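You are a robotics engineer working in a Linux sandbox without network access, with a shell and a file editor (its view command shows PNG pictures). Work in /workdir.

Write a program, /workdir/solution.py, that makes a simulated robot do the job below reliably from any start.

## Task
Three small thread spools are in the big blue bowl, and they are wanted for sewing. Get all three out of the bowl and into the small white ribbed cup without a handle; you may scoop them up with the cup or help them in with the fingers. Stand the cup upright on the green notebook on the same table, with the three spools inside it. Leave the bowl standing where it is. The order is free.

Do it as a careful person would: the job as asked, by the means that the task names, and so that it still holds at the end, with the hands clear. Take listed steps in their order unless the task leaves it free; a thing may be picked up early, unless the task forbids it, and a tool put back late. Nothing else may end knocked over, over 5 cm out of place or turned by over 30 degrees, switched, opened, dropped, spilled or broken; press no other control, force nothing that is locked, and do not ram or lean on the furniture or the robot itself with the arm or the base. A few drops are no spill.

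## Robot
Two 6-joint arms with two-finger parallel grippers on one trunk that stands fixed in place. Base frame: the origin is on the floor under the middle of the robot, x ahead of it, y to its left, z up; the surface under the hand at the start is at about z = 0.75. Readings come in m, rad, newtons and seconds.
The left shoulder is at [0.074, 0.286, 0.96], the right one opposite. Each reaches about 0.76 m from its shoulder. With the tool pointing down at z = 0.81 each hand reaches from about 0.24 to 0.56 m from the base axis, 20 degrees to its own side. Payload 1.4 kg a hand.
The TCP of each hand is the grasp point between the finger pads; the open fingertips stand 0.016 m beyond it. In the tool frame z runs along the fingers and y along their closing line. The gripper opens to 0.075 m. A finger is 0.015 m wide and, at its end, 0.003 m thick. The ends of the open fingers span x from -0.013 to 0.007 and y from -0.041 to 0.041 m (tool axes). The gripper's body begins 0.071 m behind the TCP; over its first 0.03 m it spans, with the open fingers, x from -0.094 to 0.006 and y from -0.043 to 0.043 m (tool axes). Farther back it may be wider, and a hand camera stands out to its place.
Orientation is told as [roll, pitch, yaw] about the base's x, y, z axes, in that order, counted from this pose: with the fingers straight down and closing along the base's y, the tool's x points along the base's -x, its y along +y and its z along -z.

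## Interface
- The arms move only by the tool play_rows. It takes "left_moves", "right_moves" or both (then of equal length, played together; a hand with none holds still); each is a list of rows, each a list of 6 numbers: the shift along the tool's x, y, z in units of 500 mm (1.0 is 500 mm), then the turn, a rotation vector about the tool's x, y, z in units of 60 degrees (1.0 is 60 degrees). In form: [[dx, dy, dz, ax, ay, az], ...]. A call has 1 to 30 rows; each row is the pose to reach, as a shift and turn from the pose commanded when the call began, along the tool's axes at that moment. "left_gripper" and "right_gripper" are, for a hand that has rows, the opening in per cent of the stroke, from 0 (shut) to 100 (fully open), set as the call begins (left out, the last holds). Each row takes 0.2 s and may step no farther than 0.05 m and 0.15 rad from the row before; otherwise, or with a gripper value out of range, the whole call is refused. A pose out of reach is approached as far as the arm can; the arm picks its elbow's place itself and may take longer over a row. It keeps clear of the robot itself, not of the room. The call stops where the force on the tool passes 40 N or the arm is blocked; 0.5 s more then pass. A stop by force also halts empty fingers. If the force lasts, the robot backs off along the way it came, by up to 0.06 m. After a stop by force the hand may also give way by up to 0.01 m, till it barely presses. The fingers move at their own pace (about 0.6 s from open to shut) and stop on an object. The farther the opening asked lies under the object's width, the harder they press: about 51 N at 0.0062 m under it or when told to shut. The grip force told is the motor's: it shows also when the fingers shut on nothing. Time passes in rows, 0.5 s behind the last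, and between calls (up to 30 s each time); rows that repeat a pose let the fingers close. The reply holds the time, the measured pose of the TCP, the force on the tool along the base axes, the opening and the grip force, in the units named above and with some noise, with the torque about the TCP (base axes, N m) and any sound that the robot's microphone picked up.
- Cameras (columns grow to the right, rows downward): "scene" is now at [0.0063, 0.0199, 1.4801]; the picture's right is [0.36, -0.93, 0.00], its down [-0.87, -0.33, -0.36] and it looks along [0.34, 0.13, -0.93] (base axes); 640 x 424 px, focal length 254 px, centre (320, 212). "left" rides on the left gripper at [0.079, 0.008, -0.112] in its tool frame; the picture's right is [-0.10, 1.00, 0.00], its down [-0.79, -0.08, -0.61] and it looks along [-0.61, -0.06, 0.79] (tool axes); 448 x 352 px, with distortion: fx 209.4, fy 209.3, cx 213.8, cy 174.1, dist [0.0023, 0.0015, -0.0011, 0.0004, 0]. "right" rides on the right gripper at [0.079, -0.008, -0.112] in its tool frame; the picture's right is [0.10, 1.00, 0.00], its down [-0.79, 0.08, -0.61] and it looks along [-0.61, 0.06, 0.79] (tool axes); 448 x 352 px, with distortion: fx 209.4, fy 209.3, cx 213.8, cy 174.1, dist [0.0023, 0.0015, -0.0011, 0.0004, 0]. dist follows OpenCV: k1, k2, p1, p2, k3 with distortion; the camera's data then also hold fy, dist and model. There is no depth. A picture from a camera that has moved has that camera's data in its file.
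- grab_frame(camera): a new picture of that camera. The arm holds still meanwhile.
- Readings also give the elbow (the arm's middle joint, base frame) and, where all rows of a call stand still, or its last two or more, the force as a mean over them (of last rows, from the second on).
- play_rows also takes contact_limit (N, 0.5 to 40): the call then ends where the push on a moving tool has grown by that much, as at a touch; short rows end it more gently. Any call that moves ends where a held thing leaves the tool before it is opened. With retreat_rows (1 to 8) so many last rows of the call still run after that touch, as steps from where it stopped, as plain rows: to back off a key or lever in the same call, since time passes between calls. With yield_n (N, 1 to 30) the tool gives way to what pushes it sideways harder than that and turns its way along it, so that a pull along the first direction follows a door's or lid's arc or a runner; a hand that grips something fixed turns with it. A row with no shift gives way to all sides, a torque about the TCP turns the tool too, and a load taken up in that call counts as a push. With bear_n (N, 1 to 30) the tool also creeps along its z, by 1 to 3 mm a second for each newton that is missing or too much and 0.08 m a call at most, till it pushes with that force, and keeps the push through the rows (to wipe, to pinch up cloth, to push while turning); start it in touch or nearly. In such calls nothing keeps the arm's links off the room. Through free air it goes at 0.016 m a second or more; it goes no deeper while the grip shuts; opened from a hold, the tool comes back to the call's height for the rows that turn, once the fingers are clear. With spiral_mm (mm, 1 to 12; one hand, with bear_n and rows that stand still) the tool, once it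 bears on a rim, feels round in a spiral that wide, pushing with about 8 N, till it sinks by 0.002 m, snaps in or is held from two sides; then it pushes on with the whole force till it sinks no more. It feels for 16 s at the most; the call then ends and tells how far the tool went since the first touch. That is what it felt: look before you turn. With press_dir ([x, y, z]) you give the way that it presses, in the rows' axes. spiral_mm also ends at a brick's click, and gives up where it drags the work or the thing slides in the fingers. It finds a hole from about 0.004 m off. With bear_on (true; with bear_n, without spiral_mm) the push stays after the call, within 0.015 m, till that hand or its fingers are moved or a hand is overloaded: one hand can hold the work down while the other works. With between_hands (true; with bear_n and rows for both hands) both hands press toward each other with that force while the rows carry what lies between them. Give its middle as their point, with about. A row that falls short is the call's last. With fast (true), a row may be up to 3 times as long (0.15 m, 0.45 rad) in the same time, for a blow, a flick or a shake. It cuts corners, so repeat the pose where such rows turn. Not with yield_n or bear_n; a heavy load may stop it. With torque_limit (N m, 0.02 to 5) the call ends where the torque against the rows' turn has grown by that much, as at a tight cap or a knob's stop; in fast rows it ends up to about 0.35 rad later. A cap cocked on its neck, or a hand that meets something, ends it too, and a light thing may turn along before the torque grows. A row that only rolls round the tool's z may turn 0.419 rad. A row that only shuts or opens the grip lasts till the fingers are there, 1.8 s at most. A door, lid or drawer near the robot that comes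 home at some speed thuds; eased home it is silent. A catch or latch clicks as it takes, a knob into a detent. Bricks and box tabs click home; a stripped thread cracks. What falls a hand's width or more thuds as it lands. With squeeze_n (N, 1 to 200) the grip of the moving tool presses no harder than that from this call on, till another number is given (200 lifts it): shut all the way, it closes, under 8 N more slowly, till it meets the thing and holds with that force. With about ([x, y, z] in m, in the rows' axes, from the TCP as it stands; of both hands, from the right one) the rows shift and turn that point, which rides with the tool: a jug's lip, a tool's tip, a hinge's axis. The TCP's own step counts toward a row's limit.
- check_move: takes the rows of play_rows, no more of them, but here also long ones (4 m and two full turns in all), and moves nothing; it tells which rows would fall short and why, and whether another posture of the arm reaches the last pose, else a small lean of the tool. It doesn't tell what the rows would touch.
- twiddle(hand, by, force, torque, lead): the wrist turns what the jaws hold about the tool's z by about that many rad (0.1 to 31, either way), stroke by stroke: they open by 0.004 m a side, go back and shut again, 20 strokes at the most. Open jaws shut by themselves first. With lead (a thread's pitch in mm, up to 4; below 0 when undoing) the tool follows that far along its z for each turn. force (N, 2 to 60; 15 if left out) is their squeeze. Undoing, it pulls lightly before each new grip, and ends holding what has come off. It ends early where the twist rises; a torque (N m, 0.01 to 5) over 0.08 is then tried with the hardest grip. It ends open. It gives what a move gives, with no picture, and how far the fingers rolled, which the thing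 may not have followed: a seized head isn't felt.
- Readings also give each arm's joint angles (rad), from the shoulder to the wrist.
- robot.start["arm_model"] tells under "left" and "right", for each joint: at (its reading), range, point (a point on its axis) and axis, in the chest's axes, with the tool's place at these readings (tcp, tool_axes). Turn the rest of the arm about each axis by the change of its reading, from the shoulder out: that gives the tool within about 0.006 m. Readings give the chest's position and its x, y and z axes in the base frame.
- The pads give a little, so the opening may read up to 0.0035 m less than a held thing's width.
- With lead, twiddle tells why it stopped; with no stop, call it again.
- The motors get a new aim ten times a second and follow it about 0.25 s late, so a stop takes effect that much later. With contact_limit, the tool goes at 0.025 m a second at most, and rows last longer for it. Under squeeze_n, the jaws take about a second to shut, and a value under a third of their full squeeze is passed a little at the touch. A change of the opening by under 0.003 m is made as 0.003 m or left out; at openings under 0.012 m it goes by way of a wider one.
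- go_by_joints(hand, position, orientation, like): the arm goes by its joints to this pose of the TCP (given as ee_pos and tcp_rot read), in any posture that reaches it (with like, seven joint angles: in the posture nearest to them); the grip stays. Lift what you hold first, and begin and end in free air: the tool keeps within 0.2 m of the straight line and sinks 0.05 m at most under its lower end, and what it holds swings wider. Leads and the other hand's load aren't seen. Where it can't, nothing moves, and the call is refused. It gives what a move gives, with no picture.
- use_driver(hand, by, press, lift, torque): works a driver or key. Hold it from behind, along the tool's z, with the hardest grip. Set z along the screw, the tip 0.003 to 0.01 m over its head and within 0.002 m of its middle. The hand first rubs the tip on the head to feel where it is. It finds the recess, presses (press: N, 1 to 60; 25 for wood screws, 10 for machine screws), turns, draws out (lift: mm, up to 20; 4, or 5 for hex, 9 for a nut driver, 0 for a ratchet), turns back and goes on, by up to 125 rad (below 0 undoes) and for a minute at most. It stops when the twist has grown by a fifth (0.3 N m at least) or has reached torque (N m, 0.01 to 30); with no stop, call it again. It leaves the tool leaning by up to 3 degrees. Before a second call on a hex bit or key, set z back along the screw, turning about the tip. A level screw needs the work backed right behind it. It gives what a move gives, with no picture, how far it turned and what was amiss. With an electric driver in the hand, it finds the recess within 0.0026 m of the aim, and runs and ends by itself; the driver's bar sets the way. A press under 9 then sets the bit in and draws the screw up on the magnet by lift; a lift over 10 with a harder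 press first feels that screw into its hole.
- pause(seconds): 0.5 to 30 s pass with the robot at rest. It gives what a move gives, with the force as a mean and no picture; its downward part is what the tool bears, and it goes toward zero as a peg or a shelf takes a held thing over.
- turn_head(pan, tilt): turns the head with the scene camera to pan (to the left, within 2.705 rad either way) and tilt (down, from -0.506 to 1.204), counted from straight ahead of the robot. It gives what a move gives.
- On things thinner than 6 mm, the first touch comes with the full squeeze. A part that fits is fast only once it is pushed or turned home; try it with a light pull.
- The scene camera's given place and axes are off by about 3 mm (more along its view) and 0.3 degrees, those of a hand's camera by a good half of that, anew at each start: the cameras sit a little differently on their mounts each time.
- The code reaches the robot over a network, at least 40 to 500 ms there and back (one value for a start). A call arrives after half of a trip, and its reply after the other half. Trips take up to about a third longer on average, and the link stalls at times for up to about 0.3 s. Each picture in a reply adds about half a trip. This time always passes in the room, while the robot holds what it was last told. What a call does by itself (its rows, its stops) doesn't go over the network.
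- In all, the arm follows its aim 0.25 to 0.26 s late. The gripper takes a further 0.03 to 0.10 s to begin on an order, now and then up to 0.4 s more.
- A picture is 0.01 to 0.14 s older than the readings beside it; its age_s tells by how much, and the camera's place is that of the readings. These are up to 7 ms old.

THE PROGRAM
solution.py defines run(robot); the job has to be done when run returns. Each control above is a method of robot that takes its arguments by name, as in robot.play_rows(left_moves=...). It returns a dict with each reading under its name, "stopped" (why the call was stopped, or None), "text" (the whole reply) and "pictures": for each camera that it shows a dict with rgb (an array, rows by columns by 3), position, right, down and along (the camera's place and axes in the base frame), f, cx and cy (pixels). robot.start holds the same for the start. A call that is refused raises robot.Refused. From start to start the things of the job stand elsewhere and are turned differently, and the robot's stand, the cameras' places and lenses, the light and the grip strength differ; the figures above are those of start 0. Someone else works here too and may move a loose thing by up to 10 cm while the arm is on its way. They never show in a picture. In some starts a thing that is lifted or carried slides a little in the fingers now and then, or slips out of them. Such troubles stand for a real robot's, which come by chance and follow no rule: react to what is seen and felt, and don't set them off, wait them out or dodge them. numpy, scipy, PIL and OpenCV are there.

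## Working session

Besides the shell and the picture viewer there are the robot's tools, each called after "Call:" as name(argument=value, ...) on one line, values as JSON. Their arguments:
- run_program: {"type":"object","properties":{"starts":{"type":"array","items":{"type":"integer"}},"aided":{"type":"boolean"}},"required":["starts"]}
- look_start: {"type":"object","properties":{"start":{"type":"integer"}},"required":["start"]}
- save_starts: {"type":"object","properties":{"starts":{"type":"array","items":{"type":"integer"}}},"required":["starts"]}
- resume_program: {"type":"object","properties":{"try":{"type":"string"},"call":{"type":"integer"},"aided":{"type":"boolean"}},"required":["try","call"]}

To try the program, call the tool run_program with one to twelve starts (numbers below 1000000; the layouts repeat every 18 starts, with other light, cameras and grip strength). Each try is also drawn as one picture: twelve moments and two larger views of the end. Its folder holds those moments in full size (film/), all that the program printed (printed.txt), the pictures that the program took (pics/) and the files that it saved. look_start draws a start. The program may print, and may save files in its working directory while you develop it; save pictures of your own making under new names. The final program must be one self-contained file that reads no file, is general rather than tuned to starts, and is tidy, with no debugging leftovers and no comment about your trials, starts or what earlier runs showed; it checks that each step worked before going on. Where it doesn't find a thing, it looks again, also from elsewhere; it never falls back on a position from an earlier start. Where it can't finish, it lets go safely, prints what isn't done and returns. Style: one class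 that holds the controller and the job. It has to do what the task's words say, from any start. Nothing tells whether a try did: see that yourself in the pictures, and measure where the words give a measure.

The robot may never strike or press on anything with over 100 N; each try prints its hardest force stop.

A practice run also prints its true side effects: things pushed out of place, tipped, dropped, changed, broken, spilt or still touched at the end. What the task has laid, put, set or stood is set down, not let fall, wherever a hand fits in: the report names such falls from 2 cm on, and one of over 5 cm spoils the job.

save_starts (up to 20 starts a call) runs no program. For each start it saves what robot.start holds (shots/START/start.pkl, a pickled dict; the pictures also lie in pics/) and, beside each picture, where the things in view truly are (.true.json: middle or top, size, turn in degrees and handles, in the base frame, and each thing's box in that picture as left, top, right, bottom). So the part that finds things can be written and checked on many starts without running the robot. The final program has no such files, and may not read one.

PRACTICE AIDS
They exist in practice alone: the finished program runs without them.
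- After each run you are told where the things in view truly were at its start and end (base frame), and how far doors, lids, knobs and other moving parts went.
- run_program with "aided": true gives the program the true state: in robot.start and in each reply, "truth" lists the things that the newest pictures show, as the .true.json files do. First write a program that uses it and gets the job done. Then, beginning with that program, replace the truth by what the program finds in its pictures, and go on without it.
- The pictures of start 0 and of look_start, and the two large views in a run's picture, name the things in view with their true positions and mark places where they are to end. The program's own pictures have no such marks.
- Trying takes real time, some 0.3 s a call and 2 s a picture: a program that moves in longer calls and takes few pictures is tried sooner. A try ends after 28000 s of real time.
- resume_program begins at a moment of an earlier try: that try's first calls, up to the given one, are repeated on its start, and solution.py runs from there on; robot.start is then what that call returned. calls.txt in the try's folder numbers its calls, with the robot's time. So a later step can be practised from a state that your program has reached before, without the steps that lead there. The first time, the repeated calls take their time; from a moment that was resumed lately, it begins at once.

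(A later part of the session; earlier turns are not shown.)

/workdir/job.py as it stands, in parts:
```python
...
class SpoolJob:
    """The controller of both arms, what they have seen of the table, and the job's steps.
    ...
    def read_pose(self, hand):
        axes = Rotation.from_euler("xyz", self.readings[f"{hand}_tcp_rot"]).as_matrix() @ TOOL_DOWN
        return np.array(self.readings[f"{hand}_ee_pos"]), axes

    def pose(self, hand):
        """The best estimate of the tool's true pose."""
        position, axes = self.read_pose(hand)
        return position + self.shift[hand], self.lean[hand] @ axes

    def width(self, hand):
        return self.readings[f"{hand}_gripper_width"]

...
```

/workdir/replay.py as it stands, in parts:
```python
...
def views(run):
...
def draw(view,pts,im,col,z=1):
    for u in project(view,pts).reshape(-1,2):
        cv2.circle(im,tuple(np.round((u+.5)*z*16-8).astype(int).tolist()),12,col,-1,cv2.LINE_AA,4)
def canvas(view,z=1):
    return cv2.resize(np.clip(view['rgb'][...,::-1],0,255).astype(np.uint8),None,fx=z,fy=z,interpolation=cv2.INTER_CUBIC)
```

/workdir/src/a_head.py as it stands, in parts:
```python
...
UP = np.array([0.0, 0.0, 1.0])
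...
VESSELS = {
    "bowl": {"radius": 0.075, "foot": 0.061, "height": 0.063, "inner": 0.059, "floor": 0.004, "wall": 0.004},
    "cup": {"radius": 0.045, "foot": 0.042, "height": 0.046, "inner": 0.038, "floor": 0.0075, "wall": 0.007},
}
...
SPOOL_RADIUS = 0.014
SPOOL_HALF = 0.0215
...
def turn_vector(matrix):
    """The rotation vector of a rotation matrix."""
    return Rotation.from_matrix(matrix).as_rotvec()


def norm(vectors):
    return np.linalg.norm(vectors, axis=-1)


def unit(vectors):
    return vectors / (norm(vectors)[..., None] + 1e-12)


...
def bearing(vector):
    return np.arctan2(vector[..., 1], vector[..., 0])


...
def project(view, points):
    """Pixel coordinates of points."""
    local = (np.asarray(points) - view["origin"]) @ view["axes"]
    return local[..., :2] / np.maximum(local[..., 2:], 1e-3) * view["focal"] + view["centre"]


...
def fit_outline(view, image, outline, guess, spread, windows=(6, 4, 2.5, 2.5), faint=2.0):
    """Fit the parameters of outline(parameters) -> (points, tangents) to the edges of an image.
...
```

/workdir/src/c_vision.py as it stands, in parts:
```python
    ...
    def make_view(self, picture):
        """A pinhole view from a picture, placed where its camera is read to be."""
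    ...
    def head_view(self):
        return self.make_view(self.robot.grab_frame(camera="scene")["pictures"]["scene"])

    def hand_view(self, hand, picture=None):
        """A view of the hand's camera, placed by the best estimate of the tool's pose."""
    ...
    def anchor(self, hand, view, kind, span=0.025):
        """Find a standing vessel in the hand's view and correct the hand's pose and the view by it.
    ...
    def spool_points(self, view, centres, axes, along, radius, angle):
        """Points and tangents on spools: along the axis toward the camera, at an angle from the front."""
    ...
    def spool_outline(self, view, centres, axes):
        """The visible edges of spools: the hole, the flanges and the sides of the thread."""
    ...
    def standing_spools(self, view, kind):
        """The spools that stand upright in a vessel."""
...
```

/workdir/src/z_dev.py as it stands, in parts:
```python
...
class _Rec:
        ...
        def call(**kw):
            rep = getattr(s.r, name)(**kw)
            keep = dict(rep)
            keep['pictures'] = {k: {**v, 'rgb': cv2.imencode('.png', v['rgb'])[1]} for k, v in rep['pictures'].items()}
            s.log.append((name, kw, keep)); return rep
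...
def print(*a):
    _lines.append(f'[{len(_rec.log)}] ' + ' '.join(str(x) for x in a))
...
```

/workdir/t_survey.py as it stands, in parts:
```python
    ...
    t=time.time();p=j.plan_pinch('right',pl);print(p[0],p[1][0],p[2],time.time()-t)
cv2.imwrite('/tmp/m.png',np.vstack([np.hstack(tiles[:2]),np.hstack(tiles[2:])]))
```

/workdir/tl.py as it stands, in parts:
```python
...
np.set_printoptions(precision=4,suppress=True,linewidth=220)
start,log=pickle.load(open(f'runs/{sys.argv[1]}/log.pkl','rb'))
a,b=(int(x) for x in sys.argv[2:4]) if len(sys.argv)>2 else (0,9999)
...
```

```bash
cd /workdir && cut -c1-170 runs/005_start3/notes.txt | sed -n 1,62p; cat > pics.py <<'E'
"""python pics.py RUN call... : montage of logged pictures"""
import pickle,sys,cv2,numpy as np
start,log=pickle.load(open(f'runs/{sys.argv[1]}/log.pkl','rb'))
a=[int(x) for x in sys.argv[2:]]
if len(a)==2: a=range(a[0],a[1]+1)
ims=[]
for i in a:
    if i<=len(log):
      for k,p in log[i-1][2]['pictures'].items():
        im=cv2.resize(cv2.imdecode(p['rgb'],1)[...,::-1],(400,314),interpolation=cv2.INTER_AREA); cv2.putText(im,f'{i} {k}',(3,305),0,.6,(0,255,0),2); ims.append(im)
ims+= [ims[0]*0]*(-len(ims)%4)
cv2.imwrite('/tmp/m.png',np.vstack([np.hstack(ims[i:i+4]) for i in range(0,len(ims),4)]))
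E
python pics.py 005_start3 58 98
```

```text
[4] {'bowl': array([0.4893, 0.0047, 0.813 ]), 'cup': array([ 0.4841, -0.2857,  0.796 ])} (array([0.4024, 0.3575, 0.763 ]), np.float64(1.203622578880146))
[4] place [ 0.352 -0.032  0.75 ]
[6] pinch [-0.007   0.0398 -0.0139] gap 0.14293287169535768
[9] left [ 0.0001 -0.0008  0.0007]
[12] left [ 0.0012 -0.0002 -0.0007]
[16] held cup (array([ 0.0069, -0.0402,  0.0146]), array([-0.003 , -0.0032,  1.    ])) 0.0064
[18] held cup (array([ 0.0183, -0.0365,  0.014 ]), array([ 0.0021, -0.0065,  1.    ])) 0.0064
[20] held cup (array([ 0.0279, -0.0299,  0.015 ]), array([0.0127, 0.0107, 0.9999])) 0.0064
[22] held cup (array([ 0.0324, -0.0261,  0.0144]), array([ 0.0051, -0.0039,  1.    ])) 0.0064
[24] down [ 0.0023  0.0034 -0.004 ]
[28] 3 spools [0.4609 0.0035 0.7755] gap 0.0077483511612764615
[32] left [-0.0003 -0.0009 -0.0005]
[34] left [ 0.      0.0008 -0.0017]
[35] slot [ 0.015   0.0135 -0.017 ] gap 0.003820441993125838 held (array([0.0017, 0.    , 0.0233]), array([-0.3017, -0.0034, -0.9534]))
[38] seen True held (array([-0.0001, -0.0005,  0.0243]), array([-0.3144,  0.0032, -0.9493])) 0.0268
[39] left [ 0.0008 -0.0003  0.0013]
[40] seen True held (array([-0.0047, -0.0007,  0.0303]), array([-0.3143,  0.0026, -0.9493])) 0.0268
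[42] left [0.0027 0.002  0.0034]
[43] seen True held (array([-0.0049, -0.0004,  0.0306]), array([-0.3107,  0.0057, -0.9505])) 0.0268
[44] left [0.0009 0.0001 0.0012]
[48] packed [array([ 0.0077,  0.0089, -0.017 ])]
[50] 2 spools [ 0.5116 -0.0237  0.7755] gap 0.005978481761302147
[54] left [ 0.0002  0.0003 -0.0008]
[56] left [-0.0001 -0.0013 -0.0012]
[57] slot [ 0.0075 -0.0195 -0.017 ] gap 0.0004110330932568713 held (array([ 0.0044, -0.    ,  0.0234]), array([-0.4009,  0.001 , -0.9161]))
[60] seen True held (array([-0.0019, -0.0015,  0.0332]), array([-0.399 , -0.0118, -0.9169])) 0.0268
[62] left [-0.0014 -0.0001  0.0005]
[63] seen False held (array([-0.0024, -0.0015,  0.033 ]), array([-0.3997, -0.0092, -0.9166])) 0.0268
[65] left [-0.0003 -0.0016 -0.0066]
[66] seen True held (array([-0.0049, -0.0009,  0.0366]), array([-0.4006, -0.0262, -0.9159])) 0.0268
[68] left [-0.0025 -0.0069 -0.0046]
[72] packed [array([ 0.0116, -0.0178, -0.017 ]), array([ 0.0063,  0.0195, -0.017 ])]
[74] 1 spools [0.5084 0.0366 0.7755] gap 0.010554942001156786
[77] left [-0.0003  0.0001  0.0005]
[79] left [0.0007 0.0008 0.0017]
[80] slot [-0.015  -0.0015 -0.017 ] gap 0.0017287333805499575 held (array([0.0037, 0.    , 0.021 ]), array([-0.5059,  0.0004, -0.8626]))
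[83] seen True held (array([0.0068, 0.0002, 0.0169]), array([-0.4917, -0.0119, -0.8707])) 0.0268
[85] left [-0.0003 -0.001  -0.0003]
[86] seen True held None 0.0268
[88] left [-0.0087 -0.0094 -0.0188]
[89] seen True held None 0.0268
[91] left [-0.0414 -0.023  -0.0452]
[95] packed [array([ 0.0119, -0.0184, -0.017 ]), array([ 0.0089,  0.02  , -0.017 ])]
[102] pinch [-0.0387 -0.0117 -0.0139] gap 0.014840996962979004
[106] left [ 0.0001 -0.0013 -0.0002]
[108] left [ 0.001   0.0004 -0.0001]
[112] held cup (array([0.0364, 0.0131, 0.0149]), array([-0.009 , -0.0096,  0.9999])) 0.006
[114] held cup (array([0.0348, 0.0182, 0.0145]), array([ 0.008 , -0.0154,  0.9998])) 0.006
[116] held cup (array([0.0258, 0.0302, 0.0154]), array([ 0.002 , -0.0049,  1.    ])) 0.006
[118] held cup (array([0.0073, 0.0396, 0.0147]), array([ 0.0166, -0.0202,  0.9997])) 0.006
[120] down [ 0.0018  0.0003 -0.0008]
[126] {'bowl': array([0.4894, 0.0047, 0.813 ]), 'cup': array([0.387 , 0.3592, 0.809 ])} (array([0.4026, 0.3571, 0.763 ]), np.float64(1.205595049141513))
```

View /tmp/m.png

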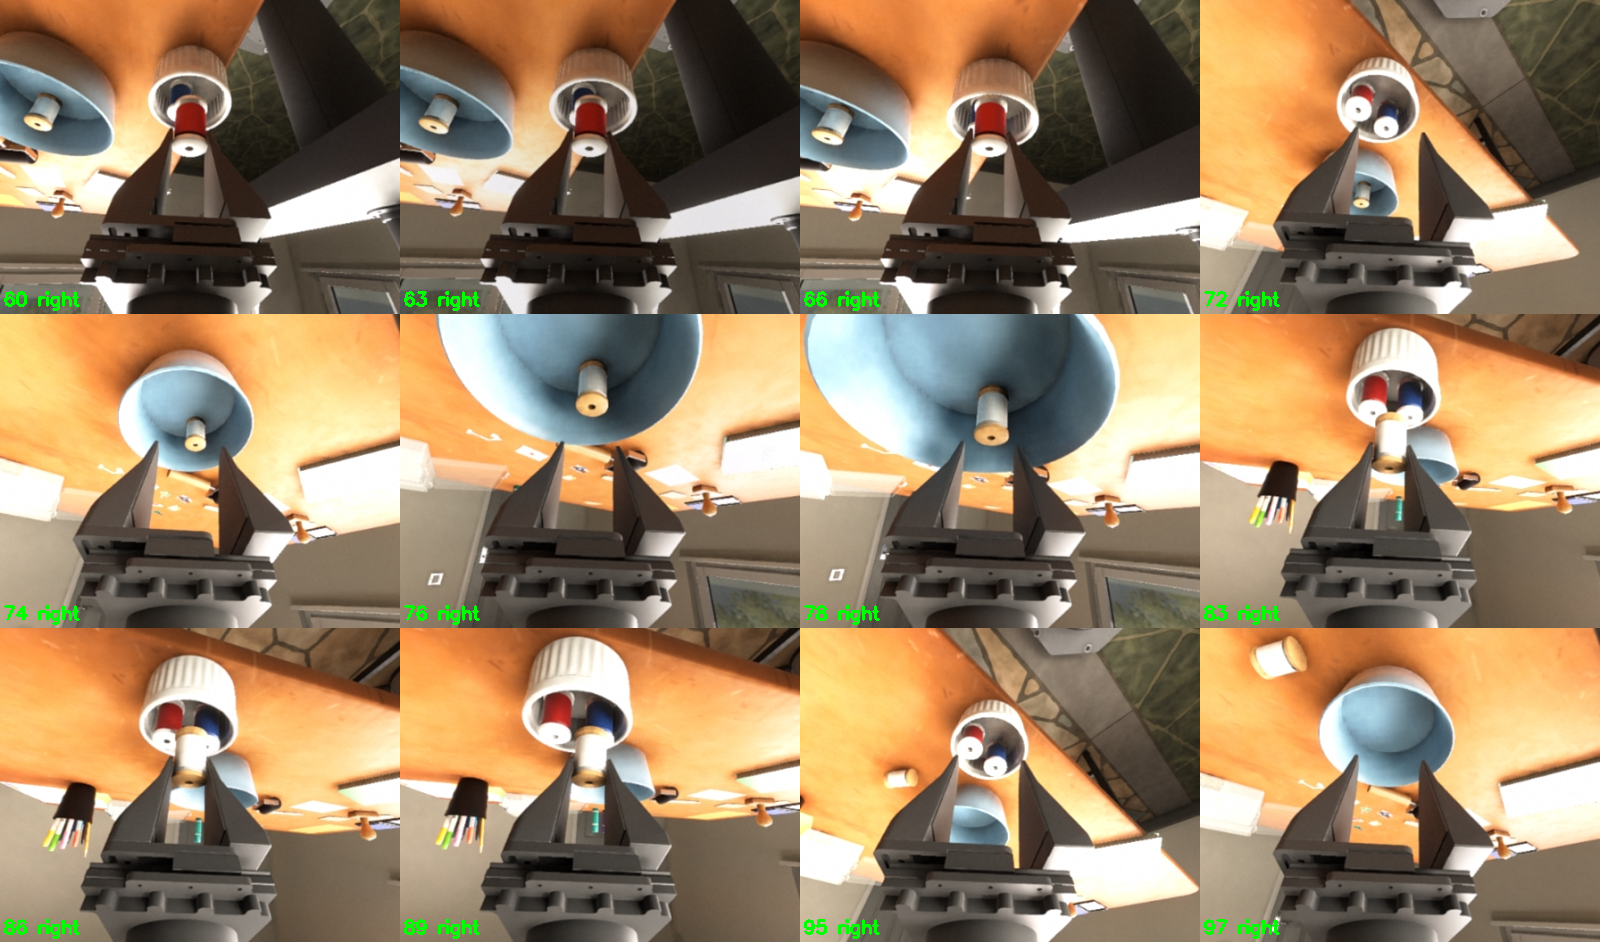

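```bash
cd /workdir && cut -c1-170 runs/005_start4/notes.txt | sed -n 9,50p; python pics.py 005_start4 7 9 10 11 12 13 14 15 16 17 44 45 46 47 48 49 50 51 52 53 54 55 56 57 58 78 79 80 81 82 83 84 85 86 87 88 89 90 91; cp /tmp/m.png /tmp/m2.png; python pics.py 005_start2 5 18
```

```text
[26] held cup (array([ 0.0196, -0.0354,  0.0144]), array([-0.0019, -0.0121,  0.9999])) 0.0059
[28] held cup (array([ 0.0292, -0.0277,  0.0144]), array([0.0027, 0.0032, 1.    ])) 0.0059
[30] held cup (array([ 0.0309, -0.0251,  0.0136]), array([-0.0102, -0.0001,  0.9999])) 0.0059
[32] down [ 0.0037  0.0022 -0.005 ]
[36] 2 spools [ 0.4256 -0.1023  0.7755] gap 0.007735438746930298
[39] left [0.0008 0.0001 0.0009]
[41] left [ 0.0003 -0.0003  0.0003]
[42] slot [ 0.015   0.0135 -0.017 ] gap 0.00370642780839817 held (array([ 0.0016, -0.    ,  0.0227]), array([-0.2961, -0.0013, -0.9551]))
[45] seen True held (array([-0.0039, -0.0006,  0.0286]), array([-0.2871,  0.0212, -0.9577])) 0.0266
[47] left [0.0018 0.0014 0.0025]
[48] seen True held (array([-0.0066,  0.0002,  0.0297]), array([-0.2899,  0.0344, -0.9565])) 0.0266
[49] left [-0.0003 -0.0007 -0.0002]
[50] seen True held (array([-0.0103, -0.0014,  0.0367]), array([-0.2881,  0.0475, -0.9564])) 0.0266
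[52] left [ 0.      0.0015 -0.0004]
[56] packed [array([-0.0269, -0.0133, -0.017 ])]
[58] 1 spools [ 0.4758 -0.0727  0.7755] gap 0.006218101638853899
[61] left [-0.      0.0002 -0.0001]
[65] left [-0.0037 -0.0028 -0.0033]
[66] slot [ 0.015   0.0105 -0.017 ] gap 0.0034191048209715213 held (array([ 0.008 , -0.    ,  0.0248]), array([-0.3116, -0.0007, -0.9502]))
[69] seen True held (array([0.0075, 0.0005, 0.0269]), array([-0.3037,  0.0019, -0.9528])) 0.0267
[71] left [0.0013 0.0011 0.0011]
[72] seen True held (array([0.0043, 0.0011, 0.0281]), array([-0.2896, -0.0186, -0.957 ])) 0.0267
[74] left [0.0022 0.0019 0.0014]
[75] seen True held (array([0.0028, 0.0008, 0.0294]), array([-0.2928, -0.0116, -0.9561])) 0.0267
[77] left [-0.0011 -0.0018 -0.0018]
[81] packed [array([-0.0122, -0.0018, -0.017 ]), array([ 0.0154,  0.0083, -0.017 ])]
[90] pinch [-0.0069  0.0398 -0.0139] gap 0.004236869767589078
[94] left [-0.0008  0.0011  0.0018]
[97] left [-0.0001  0.0009  0.0007]
[101] held cup (array([ 0.0054, -0.042 ,  0.0141]), array([-0.0006, -0.009 ,  1.    ])) 0.0063
[103] held cup (array([ 0.0135, -0.0397,  0.0139]), array([ 0.011 , -0.0115,  0.9999])) 0.0063
[105] held cup (array([ 0.0225, -0.0354,  0.0141]), array([ 0.003 , -0.0063,  1.    ])) 0.0063
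[107] held cup (array([ 0.0301, -0.0292,  0.0141]), array([0.0115, 0.0002, 0.9999])) 0.0063
[109] down [ 0.0045 -0.0013 -0.0011]
[115] {'bowl': array([ 0.4552, -0.1027,  0.813 ]), 'cup': array([0.3686, 0.2371, 0.809 ])} (array([0.3701, 0.2358, 0.763 ]), np.float64(2.191045945463106))
```

View /tmp/m2.png

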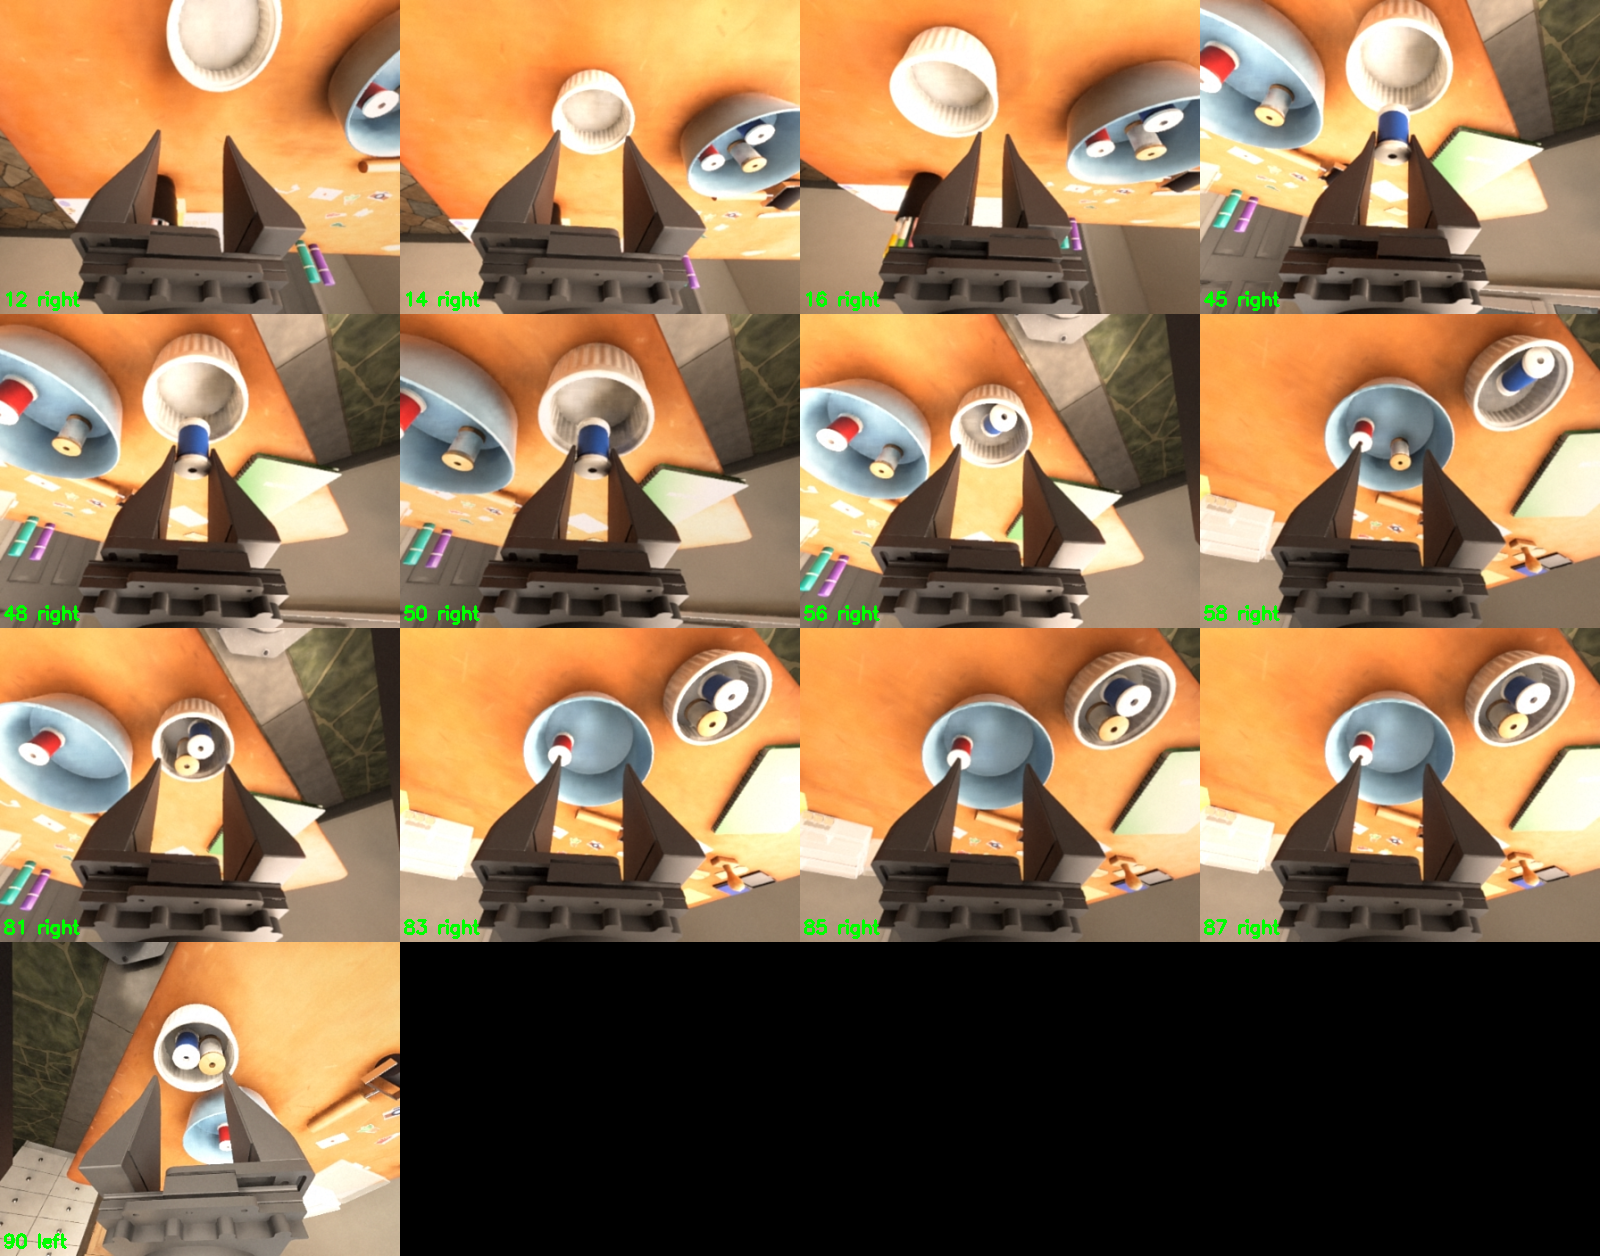

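View /tmp/m.png

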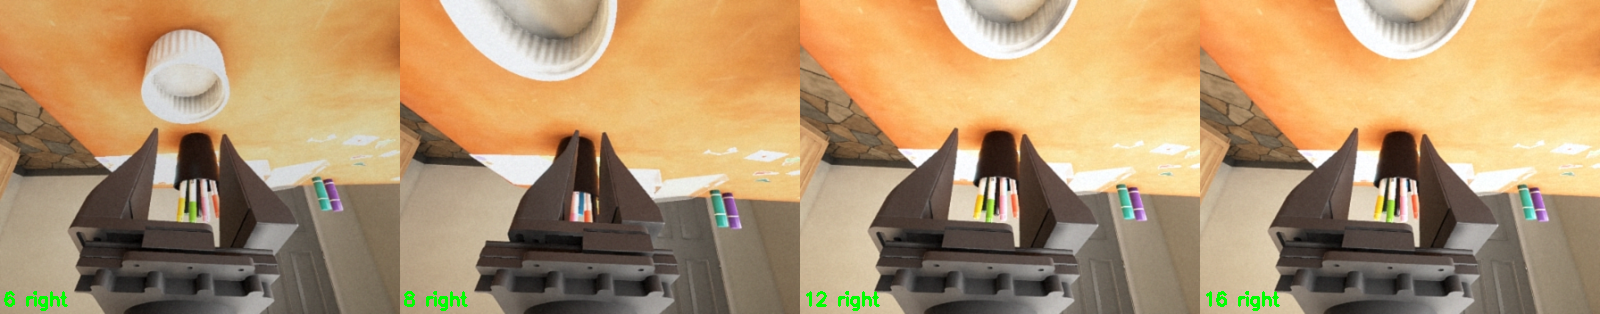

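```bash
cd /workdir && cat > /tmp/t.py <<'E'
import sys,re; sys.path.insert(0,'/workdir')
from replay import *
tiles=[]
for run in ('005_start4','005_start3','005_start0'):
    H={}
    for l in open(f'runs/{run}/notes.txt'):
        m=re.match(r'\[(\d+)\] slot.*held (.*)',l)
        if m: H[int(m[1])]=eval(m[2],{'array':np.array})
    for i,j,h,pic,tr in views(run):
        v=j.hand_view(h,pic)
        if i-3 in H:
            c,a=H[i-3]; p,A=j.pose(h); c=p+A@c; a=A@a
            u=np.round(project(v,c)).astype(int); im=canvas(v,5)
            draw(v,j.spool_outline(v,c,a)[0],im,(0,255,0),5)
            tiles.append(im[(u[1]-42)*5:(u[1]+42)*5,(u[0]-35)*5:(u[0]+35)*5])
cv2.imwrite('/tmp/m.png',np.vstack([np.hstack(tiles[:4]),np.hstack(tiles[4:8])]))
E
python /tmp/t.py
```

```text
(no output)
```

View /tmp/m.png

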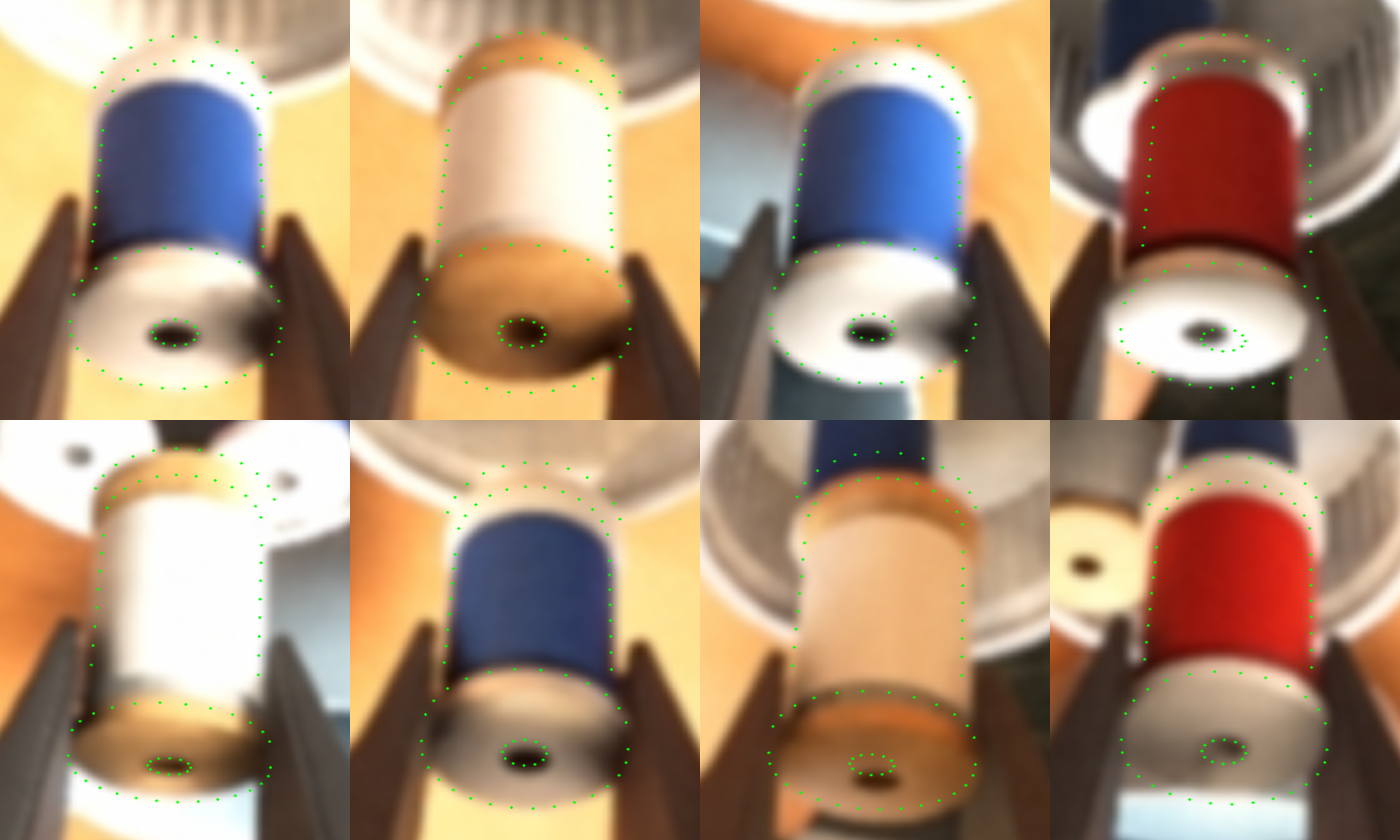

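```bash
cd /workdir && cat > /tmp/t.py <<'E'
import sys,re; sys.path.insert(0,'/workdir')
from replay import *
P=[]
for run in ('005_start0','005_start1','005_start3','005_start4','005_start5'):
    d=[];ref={}
    for i,j,h,pic,tr in views(run):
        v=j.hand_view(h,pic)
        if h not in ref:
            jj=SpoolJob(j.robot); w=jj.make_view(j.robot.start['pictures'][h]); p,A=jj.read_pose(h); ref[h]=((w['origin']-p)@A,A.T@w['axes'])
        w=j.make_view(pic); A=w['axes']@ref[h][1].T; p=w['origin']-A@ref[h][0]
        d.append(1000*norm(p-j.read_pose(h)[0]))
        k=min(j.rims,key=lambda k:norm((j.rims[k]-j.pose(h)[0])[:2])-VESSELS[k]['radius'])
        if k=='bowl' and j.width(h)>.035 and j.anchor(h,v,k):
            for c,a in j.standing_spools(v,k):
                if unit(v['origin']-c)[2]>.9: continue
                def outline(x):
                    front=np.linspace(-1.3,1.3,12)
                    parts = [(SPOOL_HALF, x[2], np.linspace(0, 2 * np.pi, 12, endpoint=False)),
                     (SPOOL_HALF-x[3], SPOOL_RADIUS, np.pi + np.linspace(-1.7, 1.7, 16)),
                     (x[4], SPOOL_RADIUS, front), (-x[5], x[6], front), (-x[7], SPOOL_RADIUS, front),
                     (np.linspace(-0.013, 0.007, 8), x[6], 1.48),(np.linspace(-0.013, 0.007, 8), x[6], -1.48)]
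                    table = np.hstack([np.broadcast_arrays(*part) for part in parts])
                    pts,tg,ax=j.spool_points(v,c+[x[0],x[1],0],UP,*table); tg[-16:]=ax
                    return pts,tg
                x,on=fit_outline(v,v['rgb'],outline,[0,0,.003,0.0005,.017,.016,.0123,.021],[.001,.001]+[.002]*6,(3,2,2),2.5)
                if on.mean()>.75: P.append(x*1000)
    print(run,np.round(d,1))
P=np.array(P); print(len(P),np.median(P,0),P.std(0))
E
python /tmp/t.py
```

```text
005_start0 [0.3 0.6 0.5 0.3 0.6 0.9 1.3 0.5 0.6 0.6 0.8 1.1 1.  1.4 0.8 1.5 1.2 2.1 2.2 1.9 1.  0.5 0.4 0.7 0.4 0.5 0.8 0.9 1.2 0.6 0.7 0.7 0.1 0.8 0.8 0.4]Traceback (most recent call last):
  File "/tmp/t.py", line 12, in <module>
    k=min(j.rims,key=lambda k:norm((j.rims[k]-j.pose(h)[0])[:2])-VESSELS[k]['radius'])
  File "/tmp/t.py", line 12, in <lambda>
    k=min(j.rims,key=lambda k:norm((j.rims[k]-j.pose(h)[0])[:2])-VESSELS[k]['radius'])
                                    ~~~~~~~~~^~~~~~~~~~~~~
TypeError: unsupported operand type(s) for -: 'NoneType' and 'float'
```

```bash
cd /workdir && sed -i 's/k=min(j.rims,key/k=min([k for k in j.rims if j.rims[k] is not None],key/' /tmp/t.py && python /tmp/t.py
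```

```text
005_start0 [0.3 0.6 0.5 0.3 0.6 0.9 1.3 0.5 0.6 0.6 0.8 1.1 1.  1.4 0.8 1.5 1.2 2.1 2.2 1.9 1.  0.5 0.4 0.7 0.4 0.5 0.8 0.9 1.2 0.6 0.7 0.7 0.1 0.8 0.8 0.4]
005_start1 [0.8 1.  0.5 0.5 0.7 0.5 0.9 0.4 0.3 0.4 0.8 1.  1.5 0.7 1.1 0.5 0.7 2.1 2.8 1.7 0.8 0.1 0.4 1.3 1.2 1.4 1.  0.8 1.1 1.3 1.1 1.  1.1 0.3 0.3 0.4]
005_start3 [1.  0.5 0.3 0.6 0.6 0.8 1.2 1.2 1.  1.1 0.9 1.5 1.2 0.9 2.1 0.9 0.2 2.9 2.7 3.  1.3 1.  1.6 0.9 1.1 0.5 0.4 1.4 2.2 1.1 2.3 2.3 1.9 2.1 1.7 1.  0.3 0.6]
005_start4 [1.4 0.2 0.3 0.4 0.3 0.9 0.7 0.6 1.  1.6 0.9 1.  1.  1.5 0.6 1.7 1.1 0.7 0.9 1.  2.3 1.1 0.9 1.5 0.5 0.8 0.7 1.5 2.1 0.9 1.6 1.1 1.  1.5 0.7]
005_start5 [0.6 1.4 0.8 0.9 0.7 1.1 1.1 1.5 1.  1.1 1.2 1.1 1.3 1.2 1.1 2.2 1.  2.7 2.3 2.2 0.9 1.4 1.1 0.9 2.  1.4 5.1 1.8 1.8 0.7 1.3 0.7 0.2 0.6 0.9 0.3]
70 [ 0.3709  0.0975  2.8422  0.6586 17.3543 14.6295 12.3025 21.0722] [0.221  0.1884 0.1607 0.2405 0.3627 0.4366 0.3318 0.5559]
```

```bash
cd /workdir && cat > /tmp/t2.py <<'E'
import sys,re; sys.path.insert(0,'/workdir')
from replay import *
np.set_printoptions(precision=2)
for run in ('005_start3',):
    for i,j,h,pic,tr in views(run):
        if h=='left': break
        w=j.make_view(pic); p,A=j.read_pose(h); o=(w['origin']-p)@A; ax=A.T@w['axes']
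        n=len(j.mounts[h]); j.hand_view(h,pic)
        if i==6: ax0=ax
        print(i,'yaw',np.degrees(bearing(A[:,1])-np.pi/2).round(),o*1000,np.degrees(turn_vector(ax@ax0.T)),'true',(o-j.mounts[h][-1])*1000 if len(j.mounts[h])>n else '',pic['age_s'] if 'age_s' in pic else '')
E
python /tmp/t2.py
```

```text
6 yaw 2.0 [  78.61   -5.07 -110.98] [0. 0. 0.] true [  79.7    -6.45 -112.96] 0.053
8 yaw 2.0 [  78.89   -5.74 -111.76] [-0.09  0.12 -0.  ] true  0.048
10 yaw 1.0 [  78.88   -6.25 -111.44] [-0.17  0.   -0.03] true  0.029
16 yaw 1.0 [  78.58   -5.69 -111.11] [-0.09 -0.16  0.05] true  0.036
18 yaw 18.0 [  78.42   -5.69 -111.16] [0.01 0.04 0.03] true  0.03
20 yaw 34.0 [  77.9    -6.34 -111.35] [-0.12  0.07 -0.03] true  0.036
22 yaw 42.0 [  77.54   -6.52 -111.29] [-0.04  0.1  -0.04] true  0.028
28 yaw 35.0 [  77.73   -6.65 -111.34] [-0.04  0.05 -0.02] true [  79.79   -6.4  -112.82] 0.05
30 yaw 37.0 [  77.92   -6.55 -111.22] [-0.11  0.07  0.06] true  0.026
33 yaw 37.0 [  78.16   -6.6  -110.9 ] [-0.09  0.07 -0.06] true  0.029
38 yaw 42.0 [  78.04   -6.15 -111.19] [0.01 0.05 0.09] true  0.048
40 yaw 42.0 [  77.86   -7.15 -111.14] [-0.07  0.07 -0.  ] true  0.049
43 yaw 43.0 [  77.9    -6.51 -111.04] [-0.03  0.05  0.  ] true  0.026
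48 yaw 42.0 [  77.62   -6.35 -111.43] [-0.06  0.17 -0.04] true  0.044
50 yaw 36.0 [  77.69   -5.83 -109.83] [-0.01 -0.01  0.11] true [  79.78   -6.28 -113.1 ] 0.026
52 yaw 9.0 [  78.83   -5.67 -110.98] [-0.12  0.07 -0.04] true [  79.31   -6.73 -112.22] 0.027
55 yaw 9.0 [  78.88   -6.02 -111.59] [-0.07  0.02  0.04] true [  79.62   -6.42 -111.84] 0.051
60 yaw -254.0 [  77.83   -8.66 -110.56] [-0.17  0.18  0.03] true  0.047
63 yaw -254.0 [  77.66   -8.34 -110.79] [-0.08  0.07  0.01] true  0.023
66 yaw -254.0 [  77.7   -8.6 -110.7] [-0.1   0.09  0.01] true  0.041
72 yaw 42.0 [  77.8    -6.53 -111.1 ] [-0.04  0.02  0.07] true  0.032
74 yaw 36.0 [  78.23   -6.48 -111.22] [0.03 0.01 0.04] true [  79.55   -6.33 -112.85] 0.05
76 yaw 37.0 [  77.56   -6.72 -110.82] [-0.1   0.   -0.02] true [  79.66   -6.65 -112.27] 0.041
78 yaw 37.0 [  78.5    -6.05 -110.82] [-0.04  0.07  0.02] true  0.026
83 yaw 12.0 [  79.42   -6.66 -111.43] [-0.12  0.1  -0.1 ] true  0.031
86 yaw 12.0 [  78.78   -6.1  -111.27] [-0.11  0.08  0.02] true  0.031
89 yaw 12.0 [  78.78   -5.94 -111.43] [-0.07  0.1   0.04] true  0.052
95 yaw 40.0 [  77.61   -6.32 -111.26] [0.03 0.04 0.11] true  0.033
97 yaw 36.0 [  78.76   -6.88 -109.89] [-0.09  0.17  0.06] true [  79.05   -6.54 -112.94] 0.029
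99 yaw 35.0 [  77.97   -6.43 -110.86] [-0.14  0.08 -0.02] true [  79.19   -6.8  -112.76] 0.035
```

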